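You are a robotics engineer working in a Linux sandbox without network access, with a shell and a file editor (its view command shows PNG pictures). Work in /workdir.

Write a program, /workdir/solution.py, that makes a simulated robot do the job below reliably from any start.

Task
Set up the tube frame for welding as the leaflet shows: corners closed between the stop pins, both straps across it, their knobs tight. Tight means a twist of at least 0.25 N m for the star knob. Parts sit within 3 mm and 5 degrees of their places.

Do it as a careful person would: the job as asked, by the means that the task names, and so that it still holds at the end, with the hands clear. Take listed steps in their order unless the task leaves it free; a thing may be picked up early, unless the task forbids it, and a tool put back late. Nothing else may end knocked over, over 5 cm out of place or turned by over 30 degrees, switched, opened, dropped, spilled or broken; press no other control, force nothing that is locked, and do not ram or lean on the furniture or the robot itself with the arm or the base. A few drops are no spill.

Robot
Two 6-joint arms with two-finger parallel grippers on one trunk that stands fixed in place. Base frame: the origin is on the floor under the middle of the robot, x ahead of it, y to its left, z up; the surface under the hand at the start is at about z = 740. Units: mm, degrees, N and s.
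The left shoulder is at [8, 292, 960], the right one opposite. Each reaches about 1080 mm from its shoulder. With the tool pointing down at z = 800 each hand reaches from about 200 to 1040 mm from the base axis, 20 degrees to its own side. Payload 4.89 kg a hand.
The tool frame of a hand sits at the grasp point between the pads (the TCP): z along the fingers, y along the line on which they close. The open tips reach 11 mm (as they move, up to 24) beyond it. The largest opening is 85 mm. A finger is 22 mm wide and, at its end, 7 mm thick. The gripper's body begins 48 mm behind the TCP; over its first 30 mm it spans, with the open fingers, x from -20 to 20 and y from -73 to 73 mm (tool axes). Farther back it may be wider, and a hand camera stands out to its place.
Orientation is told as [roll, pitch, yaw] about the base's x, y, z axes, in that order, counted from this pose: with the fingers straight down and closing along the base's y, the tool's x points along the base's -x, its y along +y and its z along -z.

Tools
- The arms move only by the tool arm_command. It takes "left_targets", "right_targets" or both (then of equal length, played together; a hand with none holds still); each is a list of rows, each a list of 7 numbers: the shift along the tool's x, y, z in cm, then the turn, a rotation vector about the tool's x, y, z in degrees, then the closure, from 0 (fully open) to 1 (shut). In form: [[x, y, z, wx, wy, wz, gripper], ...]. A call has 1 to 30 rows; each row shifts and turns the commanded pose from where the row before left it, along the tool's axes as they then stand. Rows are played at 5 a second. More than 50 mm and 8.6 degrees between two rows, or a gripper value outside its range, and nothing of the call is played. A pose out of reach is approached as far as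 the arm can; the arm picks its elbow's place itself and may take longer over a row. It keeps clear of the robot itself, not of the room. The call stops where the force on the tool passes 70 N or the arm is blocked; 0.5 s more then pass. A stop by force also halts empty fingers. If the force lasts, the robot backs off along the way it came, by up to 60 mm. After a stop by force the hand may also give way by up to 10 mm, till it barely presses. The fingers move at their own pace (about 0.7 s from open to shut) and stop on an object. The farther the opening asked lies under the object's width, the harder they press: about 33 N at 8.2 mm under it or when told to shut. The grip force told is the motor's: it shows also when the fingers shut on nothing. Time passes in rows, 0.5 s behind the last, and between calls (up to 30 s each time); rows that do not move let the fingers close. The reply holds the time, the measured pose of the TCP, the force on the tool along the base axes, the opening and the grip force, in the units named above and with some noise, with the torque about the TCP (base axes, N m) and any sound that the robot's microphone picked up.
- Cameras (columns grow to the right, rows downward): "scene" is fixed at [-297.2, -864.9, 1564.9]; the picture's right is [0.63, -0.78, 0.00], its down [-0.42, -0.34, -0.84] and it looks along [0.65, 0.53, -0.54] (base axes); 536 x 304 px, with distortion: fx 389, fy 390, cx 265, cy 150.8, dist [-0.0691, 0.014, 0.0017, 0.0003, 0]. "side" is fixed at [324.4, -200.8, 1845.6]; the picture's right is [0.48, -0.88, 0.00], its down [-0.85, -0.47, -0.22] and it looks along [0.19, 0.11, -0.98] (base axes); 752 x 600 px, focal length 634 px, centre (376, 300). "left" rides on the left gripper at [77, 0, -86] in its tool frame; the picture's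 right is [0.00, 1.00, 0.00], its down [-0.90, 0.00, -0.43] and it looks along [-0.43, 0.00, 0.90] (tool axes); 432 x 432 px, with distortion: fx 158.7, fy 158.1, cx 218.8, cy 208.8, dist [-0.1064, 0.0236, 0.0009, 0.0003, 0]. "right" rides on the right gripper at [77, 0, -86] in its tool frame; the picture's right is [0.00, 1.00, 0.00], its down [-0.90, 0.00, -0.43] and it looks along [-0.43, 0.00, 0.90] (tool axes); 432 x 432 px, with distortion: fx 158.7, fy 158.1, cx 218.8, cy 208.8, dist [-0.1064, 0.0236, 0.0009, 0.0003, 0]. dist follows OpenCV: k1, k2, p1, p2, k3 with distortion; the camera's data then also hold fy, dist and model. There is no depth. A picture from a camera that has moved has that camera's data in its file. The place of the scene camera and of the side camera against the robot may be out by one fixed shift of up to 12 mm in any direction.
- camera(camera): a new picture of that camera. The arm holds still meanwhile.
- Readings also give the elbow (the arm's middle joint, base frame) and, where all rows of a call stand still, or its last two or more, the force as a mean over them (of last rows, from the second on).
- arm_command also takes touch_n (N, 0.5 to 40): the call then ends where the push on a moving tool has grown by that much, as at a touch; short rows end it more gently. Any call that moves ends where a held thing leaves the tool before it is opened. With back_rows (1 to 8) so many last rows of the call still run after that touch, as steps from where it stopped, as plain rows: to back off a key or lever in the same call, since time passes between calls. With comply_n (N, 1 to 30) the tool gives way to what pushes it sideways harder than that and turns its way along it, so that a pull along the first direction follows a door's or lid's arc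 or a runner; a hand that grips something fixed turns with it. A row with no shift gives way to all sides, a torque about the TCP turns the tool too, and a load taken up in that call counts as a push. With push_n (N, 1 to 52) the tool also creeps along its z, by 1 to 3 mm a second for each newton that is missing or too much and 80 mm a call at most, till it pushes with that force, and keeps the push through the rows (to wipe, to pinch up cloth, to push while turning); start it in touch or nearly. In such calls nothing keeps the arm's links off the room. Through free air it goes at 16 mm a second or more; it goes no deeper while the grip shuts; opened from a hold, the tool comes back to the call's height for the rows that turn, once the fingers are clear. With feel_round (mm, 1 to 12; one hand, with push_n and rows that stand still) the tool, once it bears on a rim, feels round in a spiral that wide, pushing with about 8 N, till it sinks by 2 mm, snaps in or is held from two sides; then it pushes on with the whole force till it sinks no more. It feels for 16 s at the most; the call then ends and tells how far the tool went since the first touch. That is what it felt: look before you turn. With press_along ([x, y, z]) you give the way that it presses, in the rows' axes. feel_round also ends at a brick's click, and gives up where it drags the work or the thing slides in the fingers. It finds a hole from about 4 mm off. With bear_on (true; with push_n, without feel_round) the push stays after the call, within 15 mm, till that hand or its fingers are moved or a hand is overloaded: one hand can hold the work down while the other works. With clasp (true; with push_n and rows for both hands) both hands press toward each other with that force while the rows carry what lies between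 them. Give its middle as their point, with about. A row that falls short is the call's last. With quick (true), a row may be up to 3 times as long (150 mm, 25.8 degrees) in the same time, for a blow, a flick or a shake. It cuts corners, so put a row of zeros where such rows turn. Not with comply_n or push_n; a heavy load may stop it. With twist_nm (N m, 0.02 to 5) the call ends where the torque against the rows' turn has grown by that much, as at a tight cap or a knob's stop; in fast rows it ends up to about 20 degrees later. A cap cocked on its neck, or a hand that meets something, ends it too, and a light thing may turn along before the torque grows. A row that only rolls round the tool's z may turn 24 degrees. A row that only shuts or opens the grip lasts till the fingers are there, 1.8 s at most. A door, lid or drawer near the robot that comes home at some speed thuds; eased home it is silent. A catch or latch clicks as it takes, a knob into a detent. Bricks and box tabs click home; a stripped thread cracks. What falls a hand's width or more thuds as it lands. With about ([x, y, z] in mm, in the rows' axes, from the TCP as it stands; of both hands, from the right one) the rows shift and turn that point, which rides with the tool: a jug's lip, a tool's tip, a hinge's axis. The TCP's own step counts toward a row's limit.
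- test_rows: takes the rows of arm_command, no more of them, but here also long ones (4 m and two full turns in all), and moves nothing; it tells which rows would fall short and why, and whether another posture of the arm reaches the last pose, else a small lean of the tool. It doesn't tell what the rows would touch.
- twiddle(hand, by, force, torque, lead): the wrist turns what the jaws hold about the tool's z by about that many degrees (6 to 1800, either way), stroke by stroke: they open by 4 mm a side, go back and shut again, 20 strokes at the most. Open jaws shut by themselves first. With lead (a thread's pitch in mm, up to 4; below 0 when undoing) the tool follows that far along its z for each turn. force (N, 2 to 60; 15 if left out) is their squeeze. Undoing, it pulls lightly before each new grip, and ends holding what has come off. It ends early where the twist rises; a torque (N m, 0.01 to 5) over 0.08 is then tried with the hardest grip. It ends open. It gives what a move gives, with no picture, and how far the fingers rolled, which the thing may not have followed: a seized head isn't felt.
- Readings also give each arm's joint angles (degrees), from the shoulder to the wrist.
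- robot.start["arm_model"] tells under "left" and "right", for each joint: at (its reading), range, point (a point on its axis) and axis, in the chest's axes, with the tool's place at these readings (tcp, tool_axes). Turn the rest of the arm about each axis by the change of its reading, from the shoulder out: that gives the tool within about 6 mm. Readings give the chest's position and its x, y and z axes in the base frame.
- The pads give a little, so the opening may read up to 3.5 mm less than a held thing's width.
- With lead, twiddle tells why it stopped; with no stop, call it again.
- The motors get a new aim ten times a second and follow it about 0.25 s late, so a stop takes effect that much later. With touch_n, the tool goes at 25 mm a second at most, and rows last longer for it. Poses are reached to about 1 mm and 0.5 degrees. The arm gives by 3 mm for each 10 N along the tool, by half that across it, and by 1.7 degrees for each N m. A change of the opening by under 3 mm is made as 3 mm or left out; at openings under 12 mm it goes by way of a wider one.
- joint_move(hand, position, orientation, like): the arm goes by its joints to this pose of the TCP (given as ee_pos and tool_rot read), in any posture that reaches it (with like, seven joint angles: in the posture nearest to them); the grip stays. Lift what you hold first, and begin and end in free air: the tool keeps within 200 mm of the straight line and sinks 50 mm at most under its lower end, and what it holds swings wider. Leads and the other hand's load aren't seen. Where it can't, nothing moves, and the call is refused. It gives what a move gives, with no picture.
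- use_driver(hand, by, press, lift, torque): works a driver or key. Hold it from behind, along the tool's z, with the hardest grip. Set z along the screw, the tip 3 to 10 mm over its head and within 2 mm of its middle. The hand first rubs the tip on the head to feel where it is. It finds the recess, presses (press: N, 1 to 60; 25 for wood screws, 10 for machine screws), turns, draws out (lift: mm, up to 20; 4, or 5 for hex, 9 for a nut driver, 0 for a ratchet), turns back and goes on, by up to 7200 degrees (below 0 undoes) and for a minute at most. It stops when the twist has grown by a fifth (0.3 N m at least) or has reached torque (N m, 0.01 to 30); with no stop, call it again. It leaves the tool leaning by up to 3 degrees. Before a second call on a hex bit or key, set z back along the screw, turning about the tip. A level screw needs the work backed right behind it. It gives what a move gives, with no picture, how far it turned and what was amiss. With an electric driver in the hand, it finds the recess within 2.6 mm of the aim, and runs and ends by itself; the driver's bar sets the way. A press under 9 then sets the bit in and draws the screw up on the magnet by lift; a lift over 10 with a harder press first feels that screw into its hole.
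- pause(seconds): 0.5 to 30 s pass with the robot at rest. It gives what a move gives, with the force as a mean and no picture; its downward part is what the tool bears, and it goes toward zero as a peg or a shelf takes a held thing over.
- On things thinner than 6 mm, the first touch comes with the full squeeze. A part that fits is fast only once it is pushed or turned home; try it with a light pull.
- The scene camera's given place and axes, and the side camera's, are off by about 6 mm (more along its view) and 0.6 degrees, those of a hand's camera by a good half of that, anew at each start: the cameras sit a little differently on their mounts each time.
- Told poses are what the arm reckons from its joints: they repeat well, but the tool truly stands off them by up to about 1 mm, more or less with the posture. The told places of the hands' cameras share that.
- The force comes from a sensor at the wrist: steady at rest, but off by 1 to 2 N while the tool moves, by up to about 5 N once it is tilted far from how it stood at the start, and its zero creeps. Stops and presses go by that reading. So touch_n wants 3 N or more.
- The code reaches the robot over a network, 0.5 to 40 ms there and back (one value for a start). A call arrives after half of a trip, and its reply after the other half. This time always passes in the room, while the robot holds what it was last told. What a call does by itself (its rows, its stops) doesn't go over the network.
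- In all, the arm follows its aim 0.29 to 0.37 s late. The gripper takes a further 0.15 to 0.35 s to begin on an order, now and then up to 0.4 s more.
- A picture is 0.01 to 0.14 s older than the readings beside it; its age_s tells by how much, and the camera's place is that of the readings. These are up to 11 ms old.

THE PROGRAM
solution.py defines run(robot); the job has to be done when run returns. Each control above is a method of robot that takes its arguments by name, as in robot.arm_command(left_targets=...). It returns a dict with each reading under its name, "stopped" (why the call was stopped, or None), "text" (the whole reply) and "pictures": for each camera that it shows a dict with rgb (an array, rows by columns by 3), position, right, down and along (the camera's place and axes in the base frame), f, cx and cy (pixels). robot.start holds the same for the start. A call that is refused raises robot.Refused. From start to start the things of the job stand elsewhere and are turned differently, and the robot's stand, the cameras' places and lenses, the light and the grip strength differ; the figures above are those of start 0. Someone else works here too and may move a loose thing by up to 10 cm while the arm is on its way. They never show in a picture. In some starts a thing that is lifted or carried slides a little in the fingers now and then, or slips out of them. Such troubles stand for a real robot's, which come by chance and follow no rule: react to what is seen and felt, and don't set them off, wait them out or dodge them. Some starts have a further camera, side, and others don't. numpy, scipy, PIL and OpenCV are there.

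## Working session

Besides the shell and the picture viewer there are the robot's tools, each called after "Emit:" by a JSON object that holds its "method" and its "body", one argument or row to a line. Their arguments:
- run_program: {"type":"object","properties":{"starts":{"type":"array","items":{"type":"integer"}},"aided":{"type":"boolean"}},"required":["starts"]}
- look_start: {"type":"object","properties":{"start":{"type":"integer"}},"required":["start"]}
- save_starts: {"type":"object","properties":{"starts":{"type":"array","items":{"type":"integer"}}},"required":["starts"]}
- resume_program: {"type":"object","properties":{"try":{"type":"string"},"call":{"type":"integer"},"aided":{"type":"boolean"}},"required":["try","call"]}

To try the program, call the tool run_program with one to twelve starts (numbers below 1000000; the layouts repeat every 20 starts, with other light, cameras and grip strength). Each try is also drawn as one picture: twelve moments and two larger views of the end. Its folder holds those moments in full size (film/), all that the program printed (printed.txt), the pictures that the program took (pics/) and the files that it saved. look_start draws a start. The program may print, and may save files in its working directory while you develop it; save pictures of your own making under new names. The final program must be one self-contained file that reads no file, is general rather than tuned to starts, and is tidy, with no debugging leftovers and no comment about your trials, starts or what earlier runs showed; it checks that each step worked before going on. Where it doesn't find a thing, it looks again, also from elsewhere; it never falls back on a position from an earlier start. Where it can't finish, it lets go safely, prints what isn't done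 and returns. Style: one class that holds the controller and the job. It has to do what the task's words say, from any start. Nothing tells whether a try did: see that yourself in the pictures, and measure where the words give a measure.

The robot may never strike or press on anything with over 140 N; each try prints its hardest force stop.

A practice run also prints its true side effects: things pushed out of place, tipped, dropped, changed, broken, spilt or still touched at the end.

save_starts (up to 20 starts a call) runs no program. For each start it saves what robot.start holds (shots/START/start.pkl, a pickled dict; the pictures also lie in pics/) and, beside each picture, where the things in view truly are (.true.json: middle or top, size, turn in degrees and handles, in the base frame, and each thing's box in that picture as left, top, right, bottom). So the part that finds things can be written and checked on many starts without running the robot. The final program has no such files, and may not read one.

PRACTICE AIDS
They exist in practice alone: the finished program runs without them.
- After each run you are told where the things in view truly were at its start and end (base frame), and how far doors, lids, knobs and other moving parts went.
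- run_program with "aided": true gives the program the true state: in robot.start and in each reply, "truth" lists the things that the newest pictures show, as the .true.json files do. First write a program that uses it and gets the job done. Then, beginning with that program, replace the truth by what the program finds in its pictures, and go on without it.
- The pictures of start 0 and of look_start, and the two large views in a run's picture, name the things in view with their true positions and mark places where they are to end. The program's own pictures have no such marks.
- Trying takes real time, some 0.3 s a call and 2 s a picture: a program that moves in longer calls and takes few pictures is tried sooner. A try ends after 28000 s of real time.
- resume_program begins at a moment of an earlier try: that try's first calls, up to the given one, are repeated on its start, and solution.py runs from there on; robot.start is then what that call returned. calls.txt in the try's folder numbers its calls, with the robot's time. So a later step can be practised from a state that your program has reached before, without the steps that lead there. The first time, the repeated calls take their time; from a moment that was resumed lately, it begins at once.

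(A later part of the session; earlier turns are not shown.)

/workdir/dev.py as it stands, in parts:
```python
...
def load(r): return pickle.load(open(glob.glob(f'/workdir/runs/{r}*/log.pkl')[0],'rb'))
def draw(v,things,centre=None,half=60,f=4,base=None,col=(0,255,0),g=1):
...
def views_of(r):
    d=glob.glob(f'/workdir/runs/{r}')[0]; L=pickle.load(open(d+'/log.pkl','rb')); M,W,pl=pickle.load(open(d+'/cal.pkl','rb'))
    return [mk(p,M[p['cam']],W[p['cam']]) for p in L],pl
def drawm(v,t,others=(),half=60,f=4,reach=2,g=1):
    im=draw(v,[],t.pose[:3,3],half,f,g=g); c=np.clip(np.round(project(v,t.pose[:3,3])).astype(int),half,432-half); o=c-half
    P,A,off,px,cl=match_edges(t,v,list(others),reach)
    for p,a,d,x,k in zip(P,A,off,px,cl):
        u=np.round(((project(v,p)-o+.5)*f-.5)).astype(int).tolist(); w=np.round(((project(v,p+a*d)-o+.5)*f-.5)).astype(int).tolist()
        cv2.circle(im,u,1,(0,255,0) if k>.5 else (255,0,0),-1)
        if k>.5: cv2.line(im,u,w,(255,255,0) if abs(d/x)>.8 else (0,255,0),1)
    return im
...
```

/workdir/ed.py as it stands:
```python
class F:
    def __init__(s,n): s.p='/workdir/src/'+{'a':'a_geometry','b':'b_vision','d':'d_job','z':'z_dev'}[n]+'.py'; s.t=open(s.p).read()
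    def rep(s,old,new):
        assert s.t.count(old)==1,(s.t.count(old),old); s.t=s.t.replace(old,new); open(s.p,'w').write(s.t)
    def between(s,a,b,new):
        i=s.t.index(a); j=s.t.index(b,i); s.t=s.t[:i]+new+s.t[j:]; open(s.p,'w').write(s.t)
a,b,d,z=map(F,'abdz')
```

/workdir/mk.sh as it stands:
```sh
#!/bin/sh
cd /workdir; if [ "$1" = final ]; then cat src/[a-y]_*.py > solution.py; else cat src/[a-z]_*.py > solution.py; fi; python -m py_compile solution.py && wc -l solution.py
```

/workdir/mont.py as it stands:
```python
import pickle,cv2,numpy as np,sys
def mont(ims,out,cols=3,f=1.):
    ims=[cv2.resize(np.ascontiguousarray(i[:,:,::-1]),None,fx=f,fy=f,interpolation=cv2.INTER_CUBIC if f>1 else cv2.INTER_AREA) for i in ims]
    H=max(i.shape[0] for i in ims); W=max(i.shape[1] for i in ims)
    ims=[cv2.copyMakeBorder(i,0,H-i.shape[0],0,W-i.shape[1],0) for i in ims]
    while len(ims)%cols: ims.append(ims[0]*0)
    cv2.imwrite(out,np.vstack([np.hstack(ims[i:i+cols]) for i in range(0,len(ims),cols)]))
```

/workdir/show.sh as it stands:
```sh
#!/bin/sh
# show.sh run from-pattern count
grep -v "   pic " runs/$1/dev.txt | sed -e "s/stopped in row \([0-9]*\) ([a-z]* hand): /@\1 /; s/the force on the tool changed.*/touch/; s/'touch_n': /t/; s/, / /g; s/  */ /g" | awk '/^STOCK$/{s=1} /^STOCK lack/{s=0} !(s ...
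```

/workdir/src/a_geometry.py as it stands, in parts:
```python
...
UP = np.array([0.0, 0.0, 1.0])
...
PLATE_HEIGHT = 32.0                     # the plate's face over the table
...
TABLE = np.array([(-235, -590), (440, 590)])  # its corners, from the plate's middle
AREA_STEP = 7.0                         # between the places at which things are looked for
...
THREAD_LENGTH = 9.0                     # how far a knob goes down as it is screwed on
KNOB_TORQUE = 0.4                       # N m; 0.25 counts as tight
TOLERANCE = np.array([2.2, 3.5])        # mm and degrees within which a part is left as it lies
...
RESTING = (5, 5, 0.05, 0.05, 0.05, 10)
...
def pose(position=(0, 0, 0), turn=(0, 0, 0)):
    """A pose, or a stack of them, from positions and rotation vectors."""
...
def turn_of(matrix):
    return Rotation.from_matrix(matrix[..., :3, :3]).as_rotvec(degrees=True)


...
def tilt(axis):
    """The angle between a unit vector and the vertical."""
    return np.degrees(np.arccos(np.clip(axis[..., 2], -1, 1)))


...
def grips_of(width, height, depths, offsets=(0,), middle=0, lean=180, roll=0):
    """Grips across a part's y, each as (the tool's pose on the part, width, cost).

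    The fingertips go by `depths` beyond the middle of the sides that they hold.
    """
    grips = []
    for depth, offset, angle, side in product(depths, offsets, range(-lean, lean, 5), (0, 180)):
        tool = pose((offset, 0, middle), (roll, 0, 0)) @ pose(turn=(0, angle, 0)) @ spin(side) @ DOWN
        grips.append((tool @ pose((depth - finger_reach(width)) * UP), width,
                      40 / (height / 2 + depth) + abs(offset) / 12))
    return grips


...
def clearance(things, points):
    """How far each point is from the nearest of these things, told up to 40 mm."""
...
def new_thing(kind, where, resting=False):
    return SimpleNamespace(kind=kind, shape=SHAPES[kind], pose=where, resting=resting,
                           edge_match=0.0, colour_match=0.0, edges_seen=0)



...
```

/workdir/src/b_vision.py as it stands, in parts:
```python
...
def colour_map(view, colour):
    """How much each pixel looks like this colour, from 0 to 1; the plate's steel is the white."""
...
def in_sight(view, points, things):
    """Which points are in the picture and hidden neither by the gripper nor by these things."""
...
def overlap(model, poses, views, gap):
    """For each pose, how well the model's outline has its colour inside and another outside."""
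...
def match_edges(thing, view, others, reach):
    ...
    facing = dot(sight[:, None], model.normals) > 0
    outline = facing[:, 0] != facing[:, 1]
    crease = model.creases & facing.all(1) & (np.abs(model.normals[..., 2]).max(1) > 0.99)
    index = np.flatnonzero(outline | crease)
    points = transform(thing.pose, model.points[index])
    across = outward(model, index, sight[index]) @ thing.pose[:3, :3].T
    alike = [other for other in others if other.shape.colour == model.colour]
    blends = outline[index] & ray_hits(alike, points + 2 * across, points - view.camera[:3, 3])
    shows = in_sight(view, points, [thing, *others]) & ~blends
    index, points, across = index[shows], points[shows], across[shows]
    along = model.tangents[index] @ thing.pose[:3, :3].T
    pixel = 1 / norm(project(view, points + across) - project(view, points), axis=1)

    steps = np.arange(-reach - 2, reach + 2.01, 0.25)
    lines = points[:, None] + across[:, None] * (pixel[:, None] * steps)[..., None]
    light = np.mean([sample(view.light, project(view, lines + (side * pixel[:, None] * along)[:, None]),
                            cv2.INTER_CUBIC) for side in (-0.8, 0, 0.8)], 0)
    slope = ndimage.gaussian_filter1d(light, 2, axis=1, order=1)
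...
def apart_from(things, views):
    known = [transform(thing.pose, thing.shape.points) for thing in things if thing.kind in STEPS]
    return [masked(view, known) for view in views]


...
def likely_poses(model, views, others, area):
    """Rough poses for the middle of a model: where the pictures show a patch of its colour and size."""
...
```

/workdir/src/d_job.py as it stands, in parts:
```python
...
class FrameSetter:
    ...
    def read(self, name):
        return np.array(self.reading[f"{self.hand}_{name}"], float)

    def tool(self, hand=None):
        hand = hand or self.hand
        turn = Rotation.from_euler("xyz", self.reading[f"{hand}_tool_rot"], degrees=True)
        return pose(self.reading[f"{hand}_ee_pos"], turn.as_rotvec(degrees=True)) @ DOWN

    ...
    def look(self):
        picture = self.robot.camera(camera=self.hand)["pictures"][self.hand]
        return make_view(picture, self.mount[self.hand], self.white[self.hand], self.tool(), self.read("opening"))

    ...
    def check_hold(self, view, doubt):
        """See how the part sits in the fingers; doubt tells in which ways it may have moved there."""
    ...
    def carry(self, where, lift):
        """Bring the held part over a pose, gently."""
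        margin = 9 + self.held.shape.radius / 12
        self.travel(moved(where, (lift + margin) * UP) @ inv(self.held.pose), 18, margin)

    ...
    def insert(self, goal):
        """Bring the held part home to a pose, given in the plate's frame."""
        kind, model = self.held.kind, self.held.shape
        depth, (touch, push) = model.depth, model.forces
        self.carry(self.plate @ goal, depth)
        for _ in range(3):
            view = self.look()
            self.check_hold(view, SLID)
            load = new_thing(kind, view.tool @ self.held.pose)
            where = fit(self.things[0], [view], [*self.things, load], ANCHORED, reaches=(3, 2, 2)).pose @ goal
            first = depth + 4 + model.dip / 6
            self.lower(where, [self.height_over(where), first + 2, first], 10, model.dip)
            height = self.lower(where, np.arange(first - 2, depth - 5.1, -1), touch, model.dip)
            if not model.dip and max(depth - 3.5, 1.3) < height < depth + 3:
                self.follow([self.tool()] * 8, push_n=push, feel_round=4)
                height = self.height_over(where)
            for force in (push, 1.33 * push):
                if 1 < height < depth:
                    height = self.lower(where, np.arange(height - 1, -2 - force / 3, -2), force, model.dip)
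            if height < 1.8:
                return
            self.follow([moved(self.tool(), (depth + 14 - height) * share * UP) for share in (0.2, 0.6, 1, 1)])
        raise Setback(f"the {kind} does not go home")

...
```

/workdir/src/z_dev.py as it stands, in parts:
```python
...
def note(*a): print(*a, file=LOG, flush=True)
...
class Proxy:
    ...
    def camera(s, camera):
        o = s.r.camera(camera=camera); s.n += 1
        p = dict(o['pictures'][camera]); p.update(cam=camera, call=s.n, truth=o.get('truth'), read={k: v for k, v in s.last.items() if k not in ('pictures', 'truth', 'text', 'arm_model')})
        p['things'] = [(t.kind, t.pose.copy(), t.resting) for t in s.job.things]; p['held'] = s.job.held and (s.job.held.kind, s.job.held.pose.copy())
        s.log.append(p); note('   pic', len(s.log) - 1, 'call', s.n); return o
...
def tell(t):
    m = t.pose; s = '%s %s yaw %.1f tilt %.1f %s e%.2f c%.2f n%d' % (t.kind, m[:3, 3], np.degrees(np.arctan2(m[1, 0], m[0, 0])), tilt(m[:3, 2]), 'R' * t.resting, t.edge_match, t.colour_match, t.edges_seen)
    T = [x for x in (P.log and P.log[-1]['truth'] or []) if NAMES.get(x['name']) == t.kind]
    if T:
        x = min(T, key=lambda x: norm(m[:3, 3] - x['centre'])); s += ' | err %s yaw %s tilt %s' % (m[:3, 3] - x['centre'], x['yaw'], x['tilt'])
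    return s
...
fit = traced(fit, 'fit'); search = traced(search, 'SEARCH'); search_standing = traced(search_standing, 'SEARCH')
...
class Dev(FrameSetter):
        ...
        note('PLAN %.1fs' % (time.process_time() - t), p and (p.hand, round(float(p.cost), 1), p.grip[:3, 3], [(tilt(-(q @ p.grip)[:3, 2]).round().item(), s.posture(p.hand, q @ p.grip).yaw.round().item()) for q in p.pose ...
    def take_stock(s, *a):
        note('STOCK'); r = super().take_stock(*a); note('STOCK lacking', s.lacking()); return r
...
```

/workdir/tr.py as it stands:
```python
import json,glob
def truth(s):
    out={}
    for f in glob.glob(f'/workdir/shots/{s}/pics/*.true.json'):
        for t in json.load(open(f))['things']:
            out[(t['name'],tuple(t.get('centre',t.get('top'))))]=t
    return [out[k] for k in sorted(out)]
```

View /workdir/v/a.png

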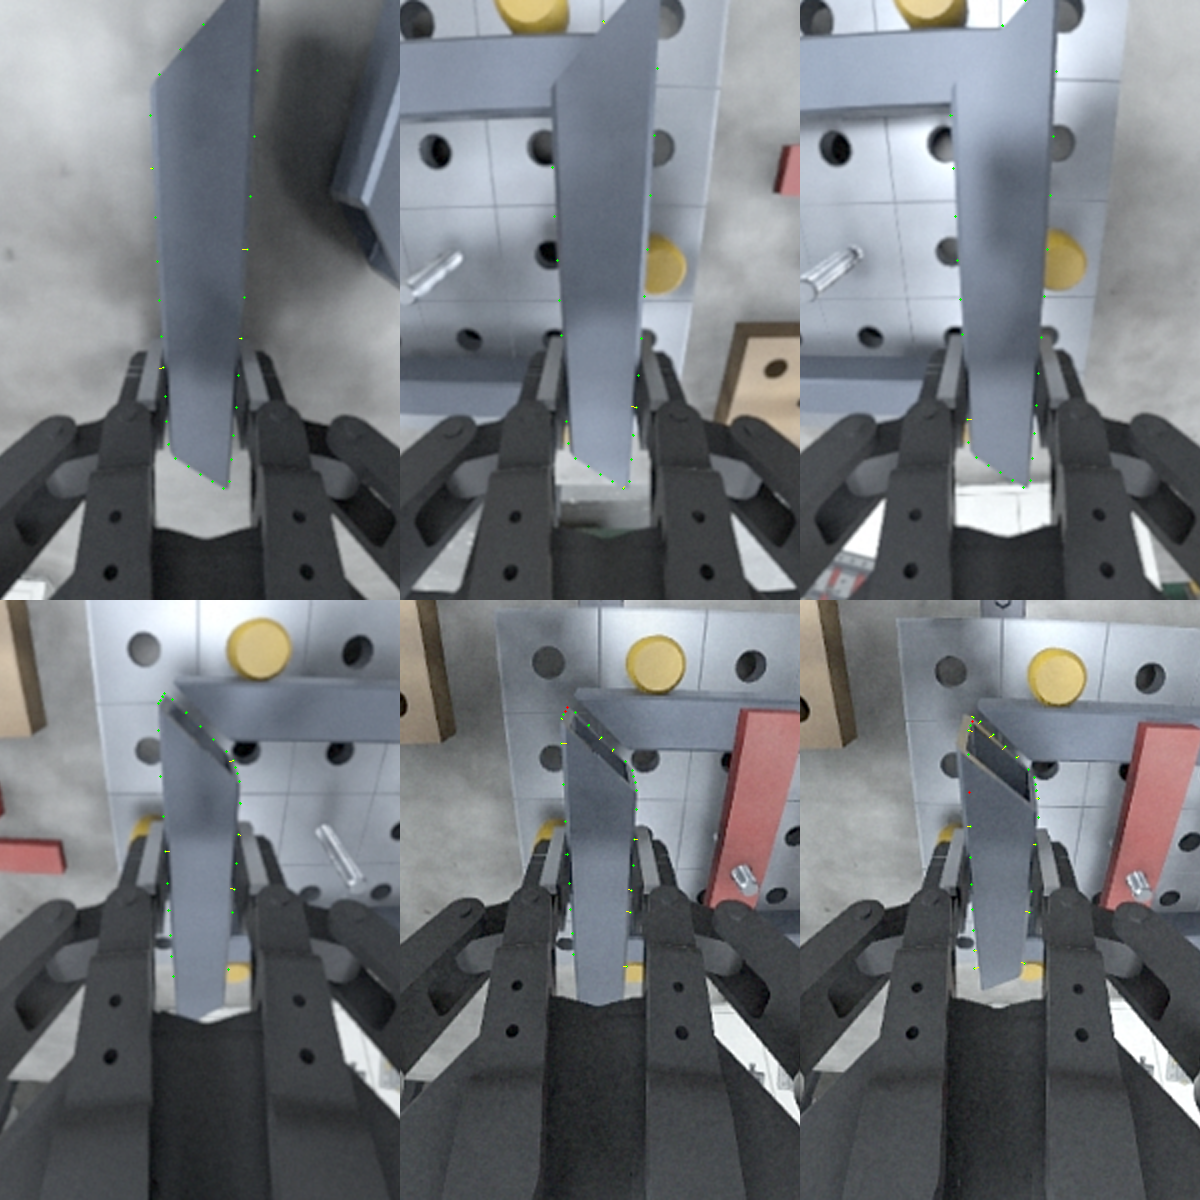

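```bash
cd /workdir && cat > t11.py <<'E'
from dev import *
M=pickle.load(open('runs/010_start3/moves.pkl','rb'))
E=[];A=[]
for i,(n,h,k,cmd,aim,now,plain,o) in enumerate(M):
    if plain:
        e=np.r_[now[:3,3]-cmd[:3,3],turn_of(now@inv(cmd))]; a=np.r_[now[:3,3]-aim[:3,3],turn_of(now@inv(aim))]
        r=np.array(k[h+'_targets'])
        if abs(r[:,:3]).sum()>.05 and abs(e[2])<2.5: E.append(e);A.append(a)
        if 180<n<235: print(n,h[0],k.get('touch_n'),len(r),r[:,:3].sum(0)*10,'e',e,'aim',a[:3])
E=np.array(E);A=np.array(A)
print(len(E),E.std(0),A.std(0),np.abs(E).max(0),np.abs(A).max(0)); print([np.corrcoef(E[1:,j],E[:-1,j])[0,1].round(2) for j in range(6)])
E
python t11.py
```

```text
181 l None 13 [-167.49 -240.07  185.85] e [-0.15 -0.01  0.05 -0.1  -0.   -0.15] aim [-0.15 -0.01  0.05]
183 l None 3 [-0.12 -0.42 49.62] e [-0.38  0.07  0.27 -0.2  -0.01  0.17] aim [-0.23  0.17  0.22]
184 l 8 3 [-0.23 -0.17 21.22] e [-0.02  0.07  0.2   0.11 -0.3  -0.  ] aim [ 0.37  0.07 -0.08]
185 l 8 3 [ 0.39 -0.08  6.92] e [ 0.39  0.05 -0.38  0.01 -0.3  -0.18] aim [ 0.37 -0.03 -0.58]
186 l None 1 [0. 0. 0.] e [ 0.39  0.05 -0.38  0.01 -0.3  -0.18] aim [ 0. -0.  0.]
188 l None 30 [-303.65  -43.99  -87.69] e [ 0.49 -0.56  0.4   0.01  0.1  -0.06] aim [ 2.07 -0.71  1.07]
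189 l None 2 [-0.   -0.   14.81] e [ 0.47 -0.25  1.01 -0.09  0.    0.04] aim [0.   0.3  0.61]
191 l 10 4 [-1.45 -7.25 11.13] e [ 0.73 -0.32  0.8  -0.   -0.21 -0.19] aim [ 0.26 -0.05 -0.21]
192 l 8 10 [-0.27  1.45 10.59] e [-0.08 -0.05  0.58 -0.12 -0.11  0.09] aim [-0.83  0.27 -0.22]
193 l 12 13 [ 0.83  0.28 25.05] e [ 0.15 -0.42  5.33 -0.03 -0.02 -0.04] aim [ 0.17 -0.33  4.75]
194 l None 1 [-0.   -0.   -2.37] e [ 0.14 -0.42  2.96 -0.13 -0.12 -0.04] aim [ 0.   -0.   -2.37]
195 l None 1 [0. 0. 0.] e [-0.06 -0.32  2.96 -0.23 -0.02 -0.14] aim [-0.2  0.1  0. ]
196 l None 4 [ -0.14  -0.   -77.58] e [-0.18  0.25  0.88 -0.23 -0.02 -0.14] aim [-0.1   0.26 -2.08]
198 l None 28 [350.37 -85.95  29.13] e [ 0.55  0.75  0.16 -0.26 -0.22 -0.2 ] aim [-0.56  0.46  1.45]
200 l None 3 [-0.22 -1.18 51.03] e [ 0.08  0.23 -0.01 -0.02  0.05 -0.01] aim [-0.67 -0.29 -0.17]
201 l 8 3 [-0.66  0.35 20.83] e [ 0.79  0.14  0.42 -0.05 -0.15  0.18] aim [ 0.73 -0.09  0.43]
202 l 8 3 [ 0.75 -0.01  7.42] e [ 0.44  0.44  0.14 -0.08 -0.35 -0.13] aim [-0.37  0.31 -0.27]
203 l None 1 [0. 0. 0.] e [ 0.44  0.34  0.14  0.08  0.03 -0.13] aim [ 0.  -0.1  0. ]
205 l None 23 [-140.19 -284.47  -74.06] e [ 0.26  0.41  0.35 -0.02 -0.16 -0.3 ] aim [0.41 0.43 0.67]
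207 l 10 4 [ 0.67 -6.66 10.34] e [-0.1   0.38  1.2  -0.43 -0.06 -0.05] aim [-0.37 -0.04  0.85]
208 l 8 10 [-0.42  1.34 11.6 ] e [ 0.03  0.17  1.06 -0.03 -0.16 -0.05] aim [ 0.12 -0.12 -0.11]
209 l 12 13 [ 0.03  0.12 25.05] e [ 0.23  0.13  5.51  0.07 -0.17 -0.04] aim [ 0.12 -0.02  4.45]
210 l None 1 [ 0.01  0.   -2.64] e [ 0.32  0.13  2.87  0.07 -0.17 -0.04] aim [ 0.1   0.   -2.64]
211 l None 1 [0. 0. 0.] e [ 0.22  0.13  2.97 -0.03 -0.07 -0.04] aim [-0.1  0.   0.1]
212 l None 4 [  0.41  -0.   -77.58] e [ 0.13  0.37  0.19 -0.03 -0.07 -0.04] aim [ 0.    0.2  -2.78]
214 l None 6 [ 19.   -24.12 -37.95] e [-0.3   0.39  0.15 -0.03  0.13 -0.14] aim [-0.37 -0.01 -0.03]
216 l None 8 [-120.47  -99.86   -0.29] e [-0.71  0.39  1.09 -0.13 -0.07 -0.24] aim [-0.17  0.29  1.17]
218 l None 8 [ 119.73 -100.42    1.02] e [-0.8   0.69  1.35 -0.23 -0.27 -0.34] aim [ 0.33 -0.21  0.17]
220 l None 6 [ 42.19 -23.46  30.07] e [-0.35  0.36  1.49 -0.12 -0.07 -0.  ] aim [ 0.44 -0.46  0.25]
222 l None 3 [-2.16  0.24 49.82] e [ 0.04 -0.04  1.23 -0.12 -0.07  0.08] aim [ 0.33 -0.29 -0.27]
223 l 8 3 [ 0.34  0.28 20.73] e [-0.5   0.03  1.45 -0.12 -0.07  0.16] aim [-0.57  0.11  0.23]
224 l 8 3 [-0.57 -0.11  7.23] e [-0.36  0.13  0.78 -0.12 -0.07 -0.15] aim [ 0.13  0.11 -0.67]
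225 l None 1 [0. 0. 0.] e [-0.36  0.23  0.78 -0.12 -0.07 -0.15] aim [0.  0.1 0. ]
227 l None 9 [ -0.46  -0.35 -41.33] e [-0.37  0.38  1.06 -0.32 -0.07  0.07] aim [0.04 0.06 0.27]
229 l 10 4 [ 0.05  7.65 10.25] e [-0.22  0.16  0.87 -0.02 -0.05 -0.08] aim [ 0.14 -0.16 -0.16]
230 l 8 10 [ 0.14 -2.61 10.68] e [-0.06  0.18  0.76 -0.22 -0.05 -0.22] aim [ 0.15  0.03 -0.11]
231 l 12 13 [ 0.15 -0.03 25.  ] e [ 0.01  0.22  5.56 -0.22 -0.25 -0.27] aim [0.05 0.13 4.8 ]
232 l None 1 [-0.01  0.   -1.95] e [ 0.1   0.03  3.61 -0.22 -0.25 -0.27] aim [ 0.1  -0.2  -1.95]
233 l None 1 [ 0.  0. -0.] e [ 0.    0.03  3.81 -0.31 -0.15 -0.27] aim [-0.1  0.   0.2]
234 l None 4 [ -0.14  -0.   -77.58] e [-0.3   0.22  1.13 -0.31 -0.15 -0.27] aim [-0.1  -0.24 -2.68]
148 [0.44 0.36 0.64 0.17 0.15 0.14] [0.49 0.37 0.72 0.17 0.16 0.16] [1.22 1.15 1.79 0.43 0.5  0.45] [2.07 1.11 3.05 0.42 0.49 0.41]
[np.float64(0.6), np.float64(0.42), np.float64(0.61), np.float64(0.29), np.float64(0.26), np.float64(0.2)]
```

```bash
cd /workdir && python - <<'E'
from ed import *
b.rep('''    shows = in_sight(view, points, [thing, *others]) & ~blends
''','''    shows = in_sight(view, points, [thing, *others]) & ~blends & (clearance(alike, points) > 3)
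''')
a.rep('''    The fingertips go by `depths` beyond the middle of the sides that they hold.
''','''    The fingertips go by `depths` beyond the middle of the sides that they hold. Off the
    part's middle, the camera had better be over the longer end: from there it sees both ends.
''')
a.rep("40 / (height / 2 + depth) + abs(offset) / 12))","40 / (height / 2 + depth) + abs(offset) / 12 + 3 * (offset * tool[0, 0] > 0)))")
a.rep("KNOB_TORQUE = 0.4 ","KNOB_TORQUE = 0.45")
d.rep('''        self.carry(self.plate @ goal, depth)
        for _ in range(3):
            view = self.look()
''','''        clear_background = pose((0, -35 * (kind == "short tube"), 0))
        for _ in range(3):
            self.carry(self.plate @ goal @ clear_background, depth)
            view = self.look()
''')
z.rep('''    def take_stock(s, *a):''','''    def check_hold(s, view, doubt):
        g = new_thing(s.held.kind, view.tool @ s.held.pose)
        try: super().check_hold(view, doubt)
        finally: note('HOLD', g.kind, 'guess', tell(g).split('|')[-1], 'tilt %.1f' % tilt(g.pose[:3, 2]), '=> chosen', tell(new_thing(g.kind, view.tool @ s.held.pose)).split('|')[-1].split('yaw')[0], 'tilt %.1f' % tilt((view.tool @ s.held.pose)[:3, 2]))
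    def take_stock(s, *a):''')
E
cat > summ.py <<'E'
import sys,re,glob,pickle,numpy as np
for pat in sys.argv[1:]:
  for d in sorted(glob.glob(f'/workdir/runs/{pat}')):
    L=open(d+'/dev.txt').read().split('\n'); out=[]; feel=0
    for l in L:
        if l.startswith('FILL'): w=l.split(); out.append({'stop':'P','long':'L','short':'S','strap':'B','star':'K'}[w[1]]+w[-3])
        elif 'feel_round' in l: out[-1]+='f'
        elif l.startswith('SETBACK'): out.append('\n  !'+l[8:70]+'\n ')
        elif l.startswith('PLAN') and l.endswith('None'): out[-1]+='-'
        elif 'passed its limit' in l or 'blocked' in l: out.append('\n  !!'+l[:150]+'\n ')
        elif 'sound' in l and "None" not in l: out.append('(snd '+l[l.index('sound'):][:60]+')')
        elif l.startswith('HOLD'):
            e=[np.array(x.split(),float) for x in re.findall(r'err \[([^\]]*)\]',l)]; t=[float(x) for x in re.findall(r'tilt ([\d.]+)',l)]
            if e and (max(np.linalg.norm(x) for x in e)>2.2 or np.ptp([min(x,180-x) for x in t])>2.5): out.append('\n  '+re.sub(' +',' ',l)+'\n ')
        elif 'Traceback' in l or 'Error' in l: out.append('\n'+l)
    print(d.split('/')[-1],' '.join(out))
E
./mk.sh
```

```text
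1421 solution.py
```

Emit:
{"method": "run_program", "body": {
  "starts": [0,5,18],
  "aided": true
}}

```text
start 0: the program ran to its end; ended at 601 s after 357 calls; force stops 0; side effects: none; picture: runs/011_start0/film.png
truly, at the start (base frame, mm): stop pin middle [525.0, -382.0, 766.0], turned -90.0 degrees; stop pin middle [525.0, -440.0, 766.0], turned -90.0 degrees; stop pin middle [525.0, -498.0, 766.0], turned -90.0 degrees; stop pin middle [585.0, -382.0, 766.0], turned -90.0 degrees; stop pin middle [585.0, -440.0, 766.0], turned -90.0 degrees; stop pin middle [585.0, -498.0, 766.0], turned -90.0 degrees; long mitered tube middle [684.0, 94.0, 752.0], turned 0.0 degrees; short mitered tube middle [660.0, 196.0, 752.0], turned 176.0 degrees; long mitered tube middle [702.0, 139.0, 752.0], turned 0.0 degrees; short mitered tube middle [674.0, 272.0, 752.0], turned 168.0 degrees; clamp strap middle [669.0, -450.0, 745.0], turned -96.0 degrees; clamp strap middle [726.0, -490.0, 745.0], turned -92.0 degrees; star knob middle [746.0, -346.0, 751.0], turned -96.0 degrees; star knob middle [816.0, -487.0, 751.0], turned -93.0 degrees
truly, at the end (base frame, mm): stop pin middle [665.0, 10.0, 776.0], turned -57.0 degrees; stop pin middle [765.0, -240.0, 776.0], turned -67.0 degrees; stop pin middle [565.0, -240.0, 776.0], turned -72.0 degrees; stop pin middle [765.0, -40.0, 776.0], turned -69.0 degrees; stop pin middle [565.0, -40.0, 776.0], turned -52.0 degrees; stop pin middle [665.0, -290.0, 776.0], turned -63.0 degrees; long mitered tube middle [740.0, -140.0, 784.0], turned 90.0 degrees; short mitered tube middle [665.0, -264.0, 784.0], turned 0.0 degrees; long mitered tube middle [591.0, -141.0, 784.0], turned -90.0 degrees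; short mitered tube middle [665.0, -16.0, 784.0], turned -180.0 degrees; clamp strap middle [665.0, -90.0, 802.0], turned -180.0 degrees; clamp strap middle [665.0, -190.0, 802.0], turned 0.0 degrees; star knob middle [746.0, -346.0, 751.0], turned -96.0 degrees; star knob middle [816.0, -487.0, 751.0], turned -93.0 degrees
Placing a star knob: the star knob is not where it was seen.
Placing a star knob: the star knob is not where it was seen.
Placing a star knob: the star knob is not where it was seen.
Placing a star knob: the star knob is not where it was seen.
Placing a star knob: the star knob is not where it was seen.
Placing a star knob: the star knob is not where it was seen.
Placing a star knob: the star knob is not where it was seen.
Placing a star knob: the star knob is not where it was seen.
Placing a star knob: the star knob is not where it was seen.
Giving up: a star knob could not be placed.
Not done: the star knob at (0, 50) on the plate.
Not done: the star knob at (0, -50) on the plate.

start 5: the program ran to its end; ended at 612 s after 349 calls; force stops 0; side effects: none; picture: runs/011_start5/film.png
truly, at the start (base frame, mm): stop pin middle [475.0, -382.0, 766.0], turned -90.0 degrees; stop pin middle [475.0, -440.0, 766.0], turned -90.0 degrees; stop pin middle [475.0, -498.0, 766.0], turned -90.0 degrees; stop pin middle [535.0, -382.0, 766.0], turned -90.0 degrees; stop pin middle [535.0, -440.0, 766.0], turned -90.0 degrees; stop pin middle [535.0, -498.0, 766.0], turned -90.0 degrees; long mitered tube middle [622.0, 101.0, 752.0], turned -1.0 degrees; short mitered tube middle [530.0, 245.0, 752.0], turned 175.0 degrees; long mitered tube middle [555.0, 161.0, 752.0], turned -4.0 degrees; short mitered tube middle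 [588.0, 356.0, 752.0], turned -145.0 degrees; clamp strap middle [618.0, -381.0, 745.0], turned -92.0 degrees; clamp strap middle [673.0, -418.0, 745.0], turned -96.0 degrees; star knob middle [756.0, -340.0, 751.0], turned -93.0 degrees; star knob middle [735.0, -443.0, 751.0], turned 118.0 degrees; leaflet middle [904.0, -144.0, 873.0], turned -87.0 degrees
truly, at the end (base frame, mm): stop pin middle [615.0, 10.0, 776.0], turned -52.0 degrees; stop pin middle [715.0, -240.0, 776.0], turned -67.0 degrees; stop pin middle [515.0, -240.0, 776.0], turned -65.0 degrees; stop pin middle [715.0, -40.0, 776.0], turned -63.0 degrees; stop pin middle [515.0, -40.0, 776.0], turned -39.0 degrees; stop pin middle [615.0, -290.0, 776.0], turned -71.0 degrees; long mitered tube middle [690.0, -136.0, 784.0], turned 90.0 degrees; short mitered tube middle [530.0, 245.0, 752.0], turned 175.0 degrees; long mitered tube middle [555.0, 161.0, 752.0], turned -4.0 degrees; short mitered tube middle [588.0, 356.0, 752.0], turned -145.0 degrees; clamp strap middle [618.0, -381.0, 745.0], turned -92.0 degrees; clamp strap middle [673.0, -418.0, 745.0], turned -96.0 degrees; star knob middle [756.0, -340.0, 751.0], turned -93.0 degrees; star knob middle [735.0, -443.0, 751.0], turned 118.0 degrees
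Placing a long tube: the long tube is not seen in its place.
Placing a long tube: the long tube is not seen in its place.
Placing a long tube: the long tube is not seen in its place.
Placing a long tube: the long tube is not seen in its place.
Placing a long tube: the long tube is not seen in its place.
Placing a long tube: the long tube is not seen in its place.
Placing a long tube: the long tube is not seen in its place.
Placing a long tube: the long tube is not seen in its place.
Placing a long tube: the long tube is not seen in its place.
Giving up: a long tube could not be placed.
Not done: the long tube at (74, 0) on the plate.
Not done: the long tube at (-74, 0) on the plate.
Not done: the short tube at (0, -124) on the plate.
Not done: the short tube at (0, 124) on the plate.
Not done: the strap at (0, 50) on the plate.
Not done: the strap at (0, -50) on the plate.
Not done: the star knob at (0, 50) on the plate.
Not done: the star knob at (0, -50) on the plate.

start 18: the program ran to its end; ended at 915 s after 328 calls; force stops 0; side effects: none; picture: runs/011_start18/film.png
truly, at the start (base frame, mm): stop pin middle [625.0, -182.0, 766.0], turned -90.0 degrees; stop pin middle [625.0, -240.0, 766.0], turned -90.0 degrees; stop pin middle [625.0, -298.0, 766.0], turned -90.0 degrees; stop pin middle [685.0, -182.0, 766.0], turned -90.0 degrees; stop pin middle [685.0, -240.0, 766.0], turned -90.0 degrees; stop pin middle [685.0, -298.0, 766.0], turned -90.0 degrees; long mitered tube middle [780.0, 268.0, 752.0], turned 6.0 degrees; short mitered tube middle [667.0, 421.0, 752.0], turned -179.0 degrees; long mitered tube middle [781.0, 330.0, 752.0], turned 1.0 degrees; short mitered tube middle [678.0, 556.0, 752.0], turned 99.0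 degrees; clamp strap middle [763.0, -214.0, 745.0], turned -81.0 degrees; clamp strap middle [829.0, -223.0, 745.0], turned -83.0 degrees; star knob middle [891.0, -191.0, 751.0], turned -88.0 degrees; star knob middle [939.0, -287.0, 751.0], turned 122.0 degrees
truly, at the end (base frame, mm): stop pin middle [765.0, 210.0, 776.0], turned -52.0 degrees; stop pin middle [665.0, 160.0, 776.0], turned -77.0 degrees; stop pin middle [665.0, -40.0, 776.0], turned -75.0 degrees; stop pin middle [865.0, 160.0, 776.0], turned -61.0 degrees; stop pin middle [865.0, -40.0, 776.0], turned -72.0 degrees; stop pin middle [765.0, -90.0, 776.0], turned -73.0 degrees; long mitered tube middle [690.0, 60.0, 784.0], turned -90.0 degrees; short mitered tube middle [765.0, -64.0, 784.0], turned 0.0 degrees; long mitered tube middle [840.0, 60.0, 784.0], turned 90.0 degrees; short mitered tube middle [765.0, 184.0, 784.0], turned -180.0 degrees; clamp strap middle [765.0, 110.0, 802.0], turned -180.0 degrees; clamp strap middle [765.0, 10.0, 802.0], turned 180.0 degrees; star knob middle [765.0, 110.0, 818.0], turned -93.0 degrees; star knob middle [765.0, 10.0, 818.0], turned 136.0 degrees
The frame is set up and both knobs are tight.
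```

```bash
cd /workdir; python summ.py '011_*'
```

```text
011_start0 P48f P63 P79 P95 P111 P127 L149 
  HOLD long tube guess err [ 0.49 0.43 -0.09] yaw 90.0 tilt 0 tilt 0.4 => chosen err [ 0.59 -0.98 -8.37] tilt 4.3
  L164 
  HOLD long tube guess err [ 0.21 -0.21 0.2 ] yaw -90.0 tilt 0 tilt 0.1 => chosen err [ 0.61 1.05 -4.4 ] tilt 1.8
  S179 S196 B219 
  HOLD strap guess err [ 0.03 -0.03 0.32] yaw -180.0 tilt 0 tilt 0.3 => chosen err [-0.37 0.45 1.85] tilt 2.8
 f B234f K255 
  !the star knob is not where it was seen
  K267 
  !the star knob is not where it was seen
  K278 
  !the star knob is not where it was seen
  K289 
  !the star knob is not where it was seen
  K300---- 
  !the star knob is not where it was seen
  K311---- 
  !the star knob is not where it was seen
  K322 
  !the star knob is not where it was seen
  K333--- 
  !the star knob is not where it was seen
  K345 
  !the star knob is not where it was seen
 
011_start18 P48f P76 P92f P107 P124f P139 L162 L177 
  HOLD long tube guess err [ 0.3 0.35 -0.2 ] yaw -90.0 tilt 0 tilt 0.2 => chosen err [ 1.16 0.11 -7.13] tilt 0.2
  S192 S209 B230f B246f K268 K297
011_start5 P48 P64 P80 P96 P112 P128 L150 
  HOLD long tube guess err [0.16 0.26 0.02] yaw 90.0 tilt 0 tilt 0.4 => chosen err [ 0.64 -3.81 -8.62] tilt 1.2
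  
  !the long tube is not seen in its place
  L172 
  HOLD long tube guess err [ 0.11 0.09 -0.59] yaw 90.0 tilt 0 tilt 0.6 => chosen err [ 0.9 -3.24 -8.69] tilt 1.2
  
  !the long tube is not seen in its place
  L194 
  HOLD long tube guess err [-0.66 -0.14 -0.39] yaw 90.0 tilt 0 tilt 0.3 => chosen err [ 0.07 -3.6 -9.96] tilt 1.6
  
  !the long tube is not seen in its place
  L216 
  HOLD long tube guess err [-0.58 -0.72 0.1 ] yaw 90.0 tilt 0 tilt 0.0 => chosen err [ 0. -3.57 -8.58] tilt 1.0
  
  !the long tube is not seen in its place
  L238 
  HOLD long tube guess err [-0.78 -0.91 -0.19] yaw 90.0 tilt 0 tilt 0.1 => chosen err [ 0.09 -4.4 -9.62] tilt 1.1
  
  !the long tube is not seen in its place
  L260 
  HOLD long tube guess err [-0.11 -0.99 -0.39] yaw 90.0 tilt 0 tilt 0.0 => chosen err [ 0.5 -4.05 -9.05] tilt 1.2
  
  !the long tube is not seen in its place
  L282 
  HOLD long tube guess err [-0.12 0.26 -0. ] yaw 90.0 tilt 0 tilt 0.2 => chosen err [ 0.34 -3.66 -9.54] tilt 1.3
  
  !the long tube is not seen in its place
  L304 
  HOLD long tube guess err [-0.85 -0.64 0.21] yaw 90.0 tilt 0 tilt 0.1 => chosen err [-0.37 -3.97 -8.97] tilt 1.2
  
  !the long tube is not seen in its place
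  L326 
  HOLD long tube guess err [ 0.3 -0.62 -0.19] yaw 90.0 tilt 0 tilt 0.1 => chosen err [ 0.73 -4.19 -9.82] tilt 1.6
  
  !the long tube is not seen in its place
 
```

```bash
cd /workdir && ./show.sh 011_start0 "FILL star" 14; grep "star knob" runs/011_start0/dev.txt | grep -v "^FILL\|^SETB" | sed -n '1,22p' | cut -c1-150; cat > t11.py <<'E'
from dev import *
V,pl=views_of('011_start0')
ims=[]
for v in V:
    p=v.pic
    if p['call'] in (257,269,):
        T=[new_thing(*x) for x in p['things']]; t=min([t for t in T if t.kind=='star knob'],key=lambda t:norm(t.pose[:3,3]-v.tool[:3,3]))
        ims.append(drawm(v,t,[o for o in T if o is not t],50,4,2,.6)); ims.append(draw(v,[t],t.pose[:3,3],50,4,base=colour_map(v,'dark')))
V,pl=views_of('011_start5')
for v in V:
    p=v.pic
    if p['held'] and 150<p['call']<165:
        t=new_thing('long tube',v.tool@p['held'][1]); T=[new_thing(*x) for x in p['things']]
        ims.append(drawm(v,t,T,216,2,3,.7)[:600,232:632])
mont(ims,'v/a.png',3)
E
python t11.py
```

```text
FILL star knob [ 0. 50.] after call 255 cpu 45
 c 256 t460 r [500.4 -560.0 1029.5] [0.1 0.0 -0.2] F [0.1 -0.4 -0.5] T [0.06 0.04 0.0] op 85.1 
 test every row is in reach
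 test every row is in reach
PLAN 0.0s ('left' 25.4 array([-6.77 0. 14.67]) [(29.0 -5.0) (35.0 -60.0)] [48 48])
 c 259 t465 l [1049.7 264.3 905.8] [6.3 -27.6 -6.0] F [-0.7 -0.9 -0.2] T [0.09 -0.08 0.05] op 48.4 
 fit star knob [1052.66 271.4 826.47] yaw -0.8 tilt 8.6 e0.19 c-0.17 n106 | err [306.66 617.4 75.47] yaw -96.0 tilt 0
SETBACK the star knob is not where it was seen
RECOVER after call 260
 c 261 t467 l [1048.7 260.5 945.3] [6.3 -27.6 -6.0] F [-0.6 -0.7 -0.6] T [0.05 -0.11 0.01] op 48.4 
 c 262 t470 l [925.9 335.8 911.3] [0.2 -0.3 0.0] F [-0.6 0.0 -0.4] T [-0.02 -0.06 0.0] op 85.1 
 c 264 t472 l [925.9 270.5 912.2] [-0.2 0.0 0.0] F [-0.2 0.6 -0.6] T [-0.1 0.0 0.0] op 85.1 
 c 266 t474 l [898.5 184.8 911.8] [0.3 0.0 0.0] F [-0.2 -0.1 -0.6] T [0.0 -0.01 0.01] op 85.1 
STOCK
 SEARCH star knob [1090.56 257.35 818.02] yaw -105.0 tilt 15.1 e0.60 c0.63 n288 | err [344.56 603.35 67.02] yaw -96.0 tilt 0
   SEARCH star knob [ 816.67 -487.21  751.42] yaw -152.6 tilt 0.0 R e0.94 c0.67 n581 | err [ 0.67 -0.21  0.42] yaw -93.0 tilt 0
   SEARCH star knob [1054.42  270.91  826.51] yaw -63.0 tilt 9.0  e0.64 c0.59 n107 | err [308.42 616.91  75.51] yaw -96.0 tilt 0
   fit star knob [ 817.19 -487.69  751.42] yaw -152.8 tilt 0.0 R e0.86 c0.74 n234 | err [ 1.19 -0.69  0.42] yaw -93.0 tilt 0
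   fit star knob [ 817.26 -487.28  751.42] yaw -152.8 tilt 0.0 R e0.88 c0.75 n234 | err [ 1.26 -0.28  0.42] yaw -93.0 tilt 0
   fit star knob [ 817.33 -487.56  751.42] yaw -152.4 tilt 0.0 R e0.87 c0.73 n235 | err [ 1.33 -0.56  0.42] yaw -93.0 tilt 0
   fit star knob [1052.66  271.4   826.47] yaw -0.8 tilt 8.6  e0.19 c-0.17 n106 | err [306.66 617.4   75.47] yaw -96.0 tilt 0
   SEARCH star knob [1090.56  257.35  818.02] yaw -105.0 tilt 15.1  e0.60 c0.63 n288 | err [344.56 603.35  67.02] yaw -96.0 tilt 0
   fit star knob [1092.41  257.28  818.03] yaw 17.9 tilt 16.7  e0.37 c0.58 n104 | err [346.41 603.28  67.03] yaw -96.0 tilt 0
   SEARCH star knob [1093.53  257.26  816.77] yaw 133.5 tilt 15.5  e0.52 c0.59 n295 | err [347.53 603.26  65.77] yaw -96.0 tilt 0
   fit star knob [1093.93  255.97  816.74] yaw 17.2 tilt 16.1  e0.47 c0.74 n104 | err [347.93 601.97  65.74] yaw -96.0 tilt 0
   SEARCH star knob [1088.24  255.84  820.5 ] yaw 135.2 tilt 17.8  e0.57 c0.59 n284 | err [342.24 601.84  69.5 ] yaw -96.0 tilt 0
   fit star knob [1091.15  255.44  820.59] yaw 9.9 tilt 18.8  e0.45 c0.66 n103 | err [345.15 601.44  69.59] yaw -96.0 tilt 0
   SEARCH star knob [1101.03  257.93  820.35] yaw 135.9 tilt 162.6  e0.60 c0.58 n322 | err [355.03 603.93  69.35] yaw -96.0 tilt 0
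   fit star knob [1098.85  257.34  820.2 ] yaw -159.4 tilt 162.1  e0.55 c0.14 n113 | err [352.85 603.34  69.2 ] yaw -96.0 tilt 0
   SEARCH star knob [1096.81  254.3   821.75] yaw 80.5 tilt 168.7  e0.62 c0.61 n298 | err [350.81 600.3   70.75] yaw -96.0 tilt 0
   fit star knob [1099.07  252.1   822.14] yaw -27.4 tilt 169.0  e0.35 c0.17 n115 | err [353.07 598.1   71.14] yaw -96.0 tilt 0
   SEARCH star knob [1088.65  257.38  819.79] yaw 77.5 tilt 14.7  e0.54 c0.66 n337 | err [342.65 603.38  68.79] yaw -96.0 tilt 0
   fit star knob [1088.67  254.74  819.77] yaw -159.4 tilt 15.8  e0.29 c0.58 n103 | err [342.67 600.74  68.77] yaw -96.0 tilt 0
   SEARCH star knob [1096.52  256.69  822.88] yaw 136.2 tilt 163.4  e0.56 c0.61 n321 | err [350.52 602.69  71.88] yaw -96.0 tilt 0
   fit star knob [1094.7   255.51  822.77] yaw -35.6 tilt 162.4  e0.50 c0.44 n78 | err [348.7  601.51  71.77] yaw -96.0 tilt 0
   SEARCH star knob [1093.64  258.21  816.48] yaw 76.7 tilt 16.5  e0.55 c0.62 n335 | err [347.64 604.21  65.48] yaw -96.0 tilt 0
   fit star knob [1095.    256.37  816.52] yaw 9.8 tilt 18.3  e0.44 c0.63 n104 | err [349.   602.37  65.52] yaw -96.0 tilt 0
```

View /workdir/v/a.png

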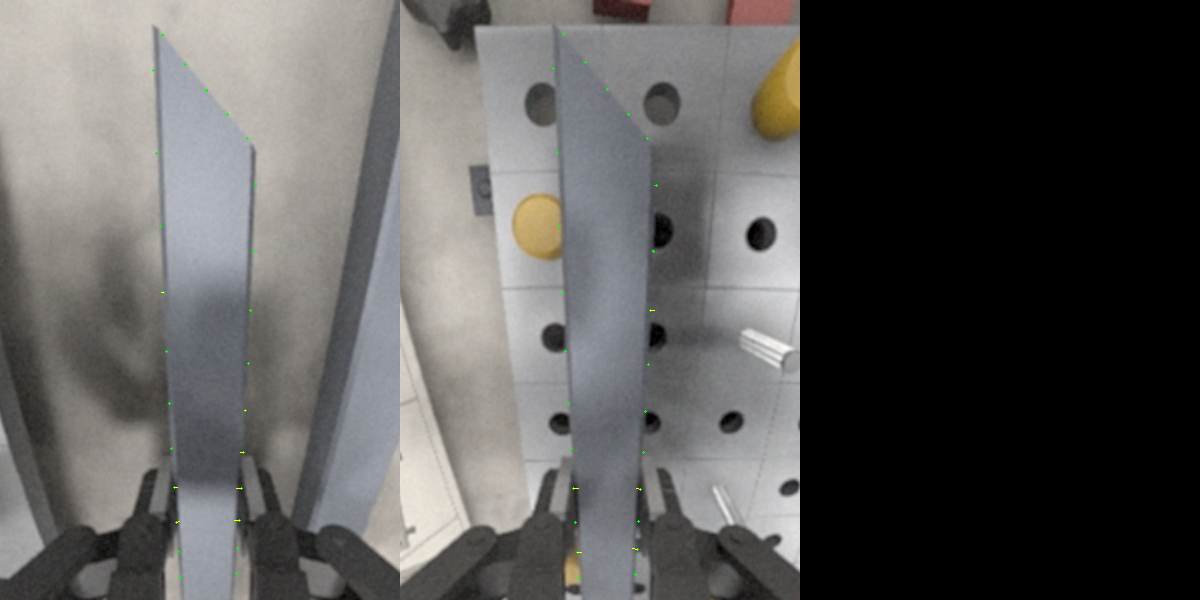

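```bash
cd /workdir && cat > t11.py <<'E'
from dev import *
V,pl=views_of('011_start0')
ims=[]
T=[new_thing(*x) for x in V[24].pic['things']]
f=[t for t in T if t.kind=='star knob'][1]; T=[t for t in T if t is not f]
r=new_thing('star knob',pose((746,-346,751.4),-96*UP))
S=V[7:12]+V[18:23]
for t in (f,r):
  for v in sorted(S,key=lambda v:norm(v.camera[:3,3]-t.pose[:3,3]))[:4]:
    ims.append(np.vstack([draw(v,[t],t.pose[:3,3],50,3),draw(v,[],t.pose[:3,3],50,3,base=colour_map(v,'dark')*v.free)]))
  print(overlap(t.shape,t.pose[None],apart_from(T,S),4),overlap(t.shape,t.pose[None],apart_from(T,S),2))
area=[np.arange(low, high, AREA_STEP) for low, high in [*TABLE.T, (6 - PLATE_HEIGHT, 64)]]
print(likely_poses(r.shape,apart_from(T,S),T,area)[:,:3,3])
g=fit(r,S,T,RESTING); print(g.edge_match,g.colour_match)
mont(ims,'v/a.png',4)
E
python t11.py
```

```text
[0.59] [0.43]
[0.43] [0.38]
[[ 738.42 -338.    766.9 ]
 [ 430.41 -310.1   780.9 ]
 [1060.22  271.1   829.9 ]
 [1060.26  159.1   829.9 ]
 [1053.24  201.1   829.9 ]]
0.945460757933141 0.41787172279091644
```

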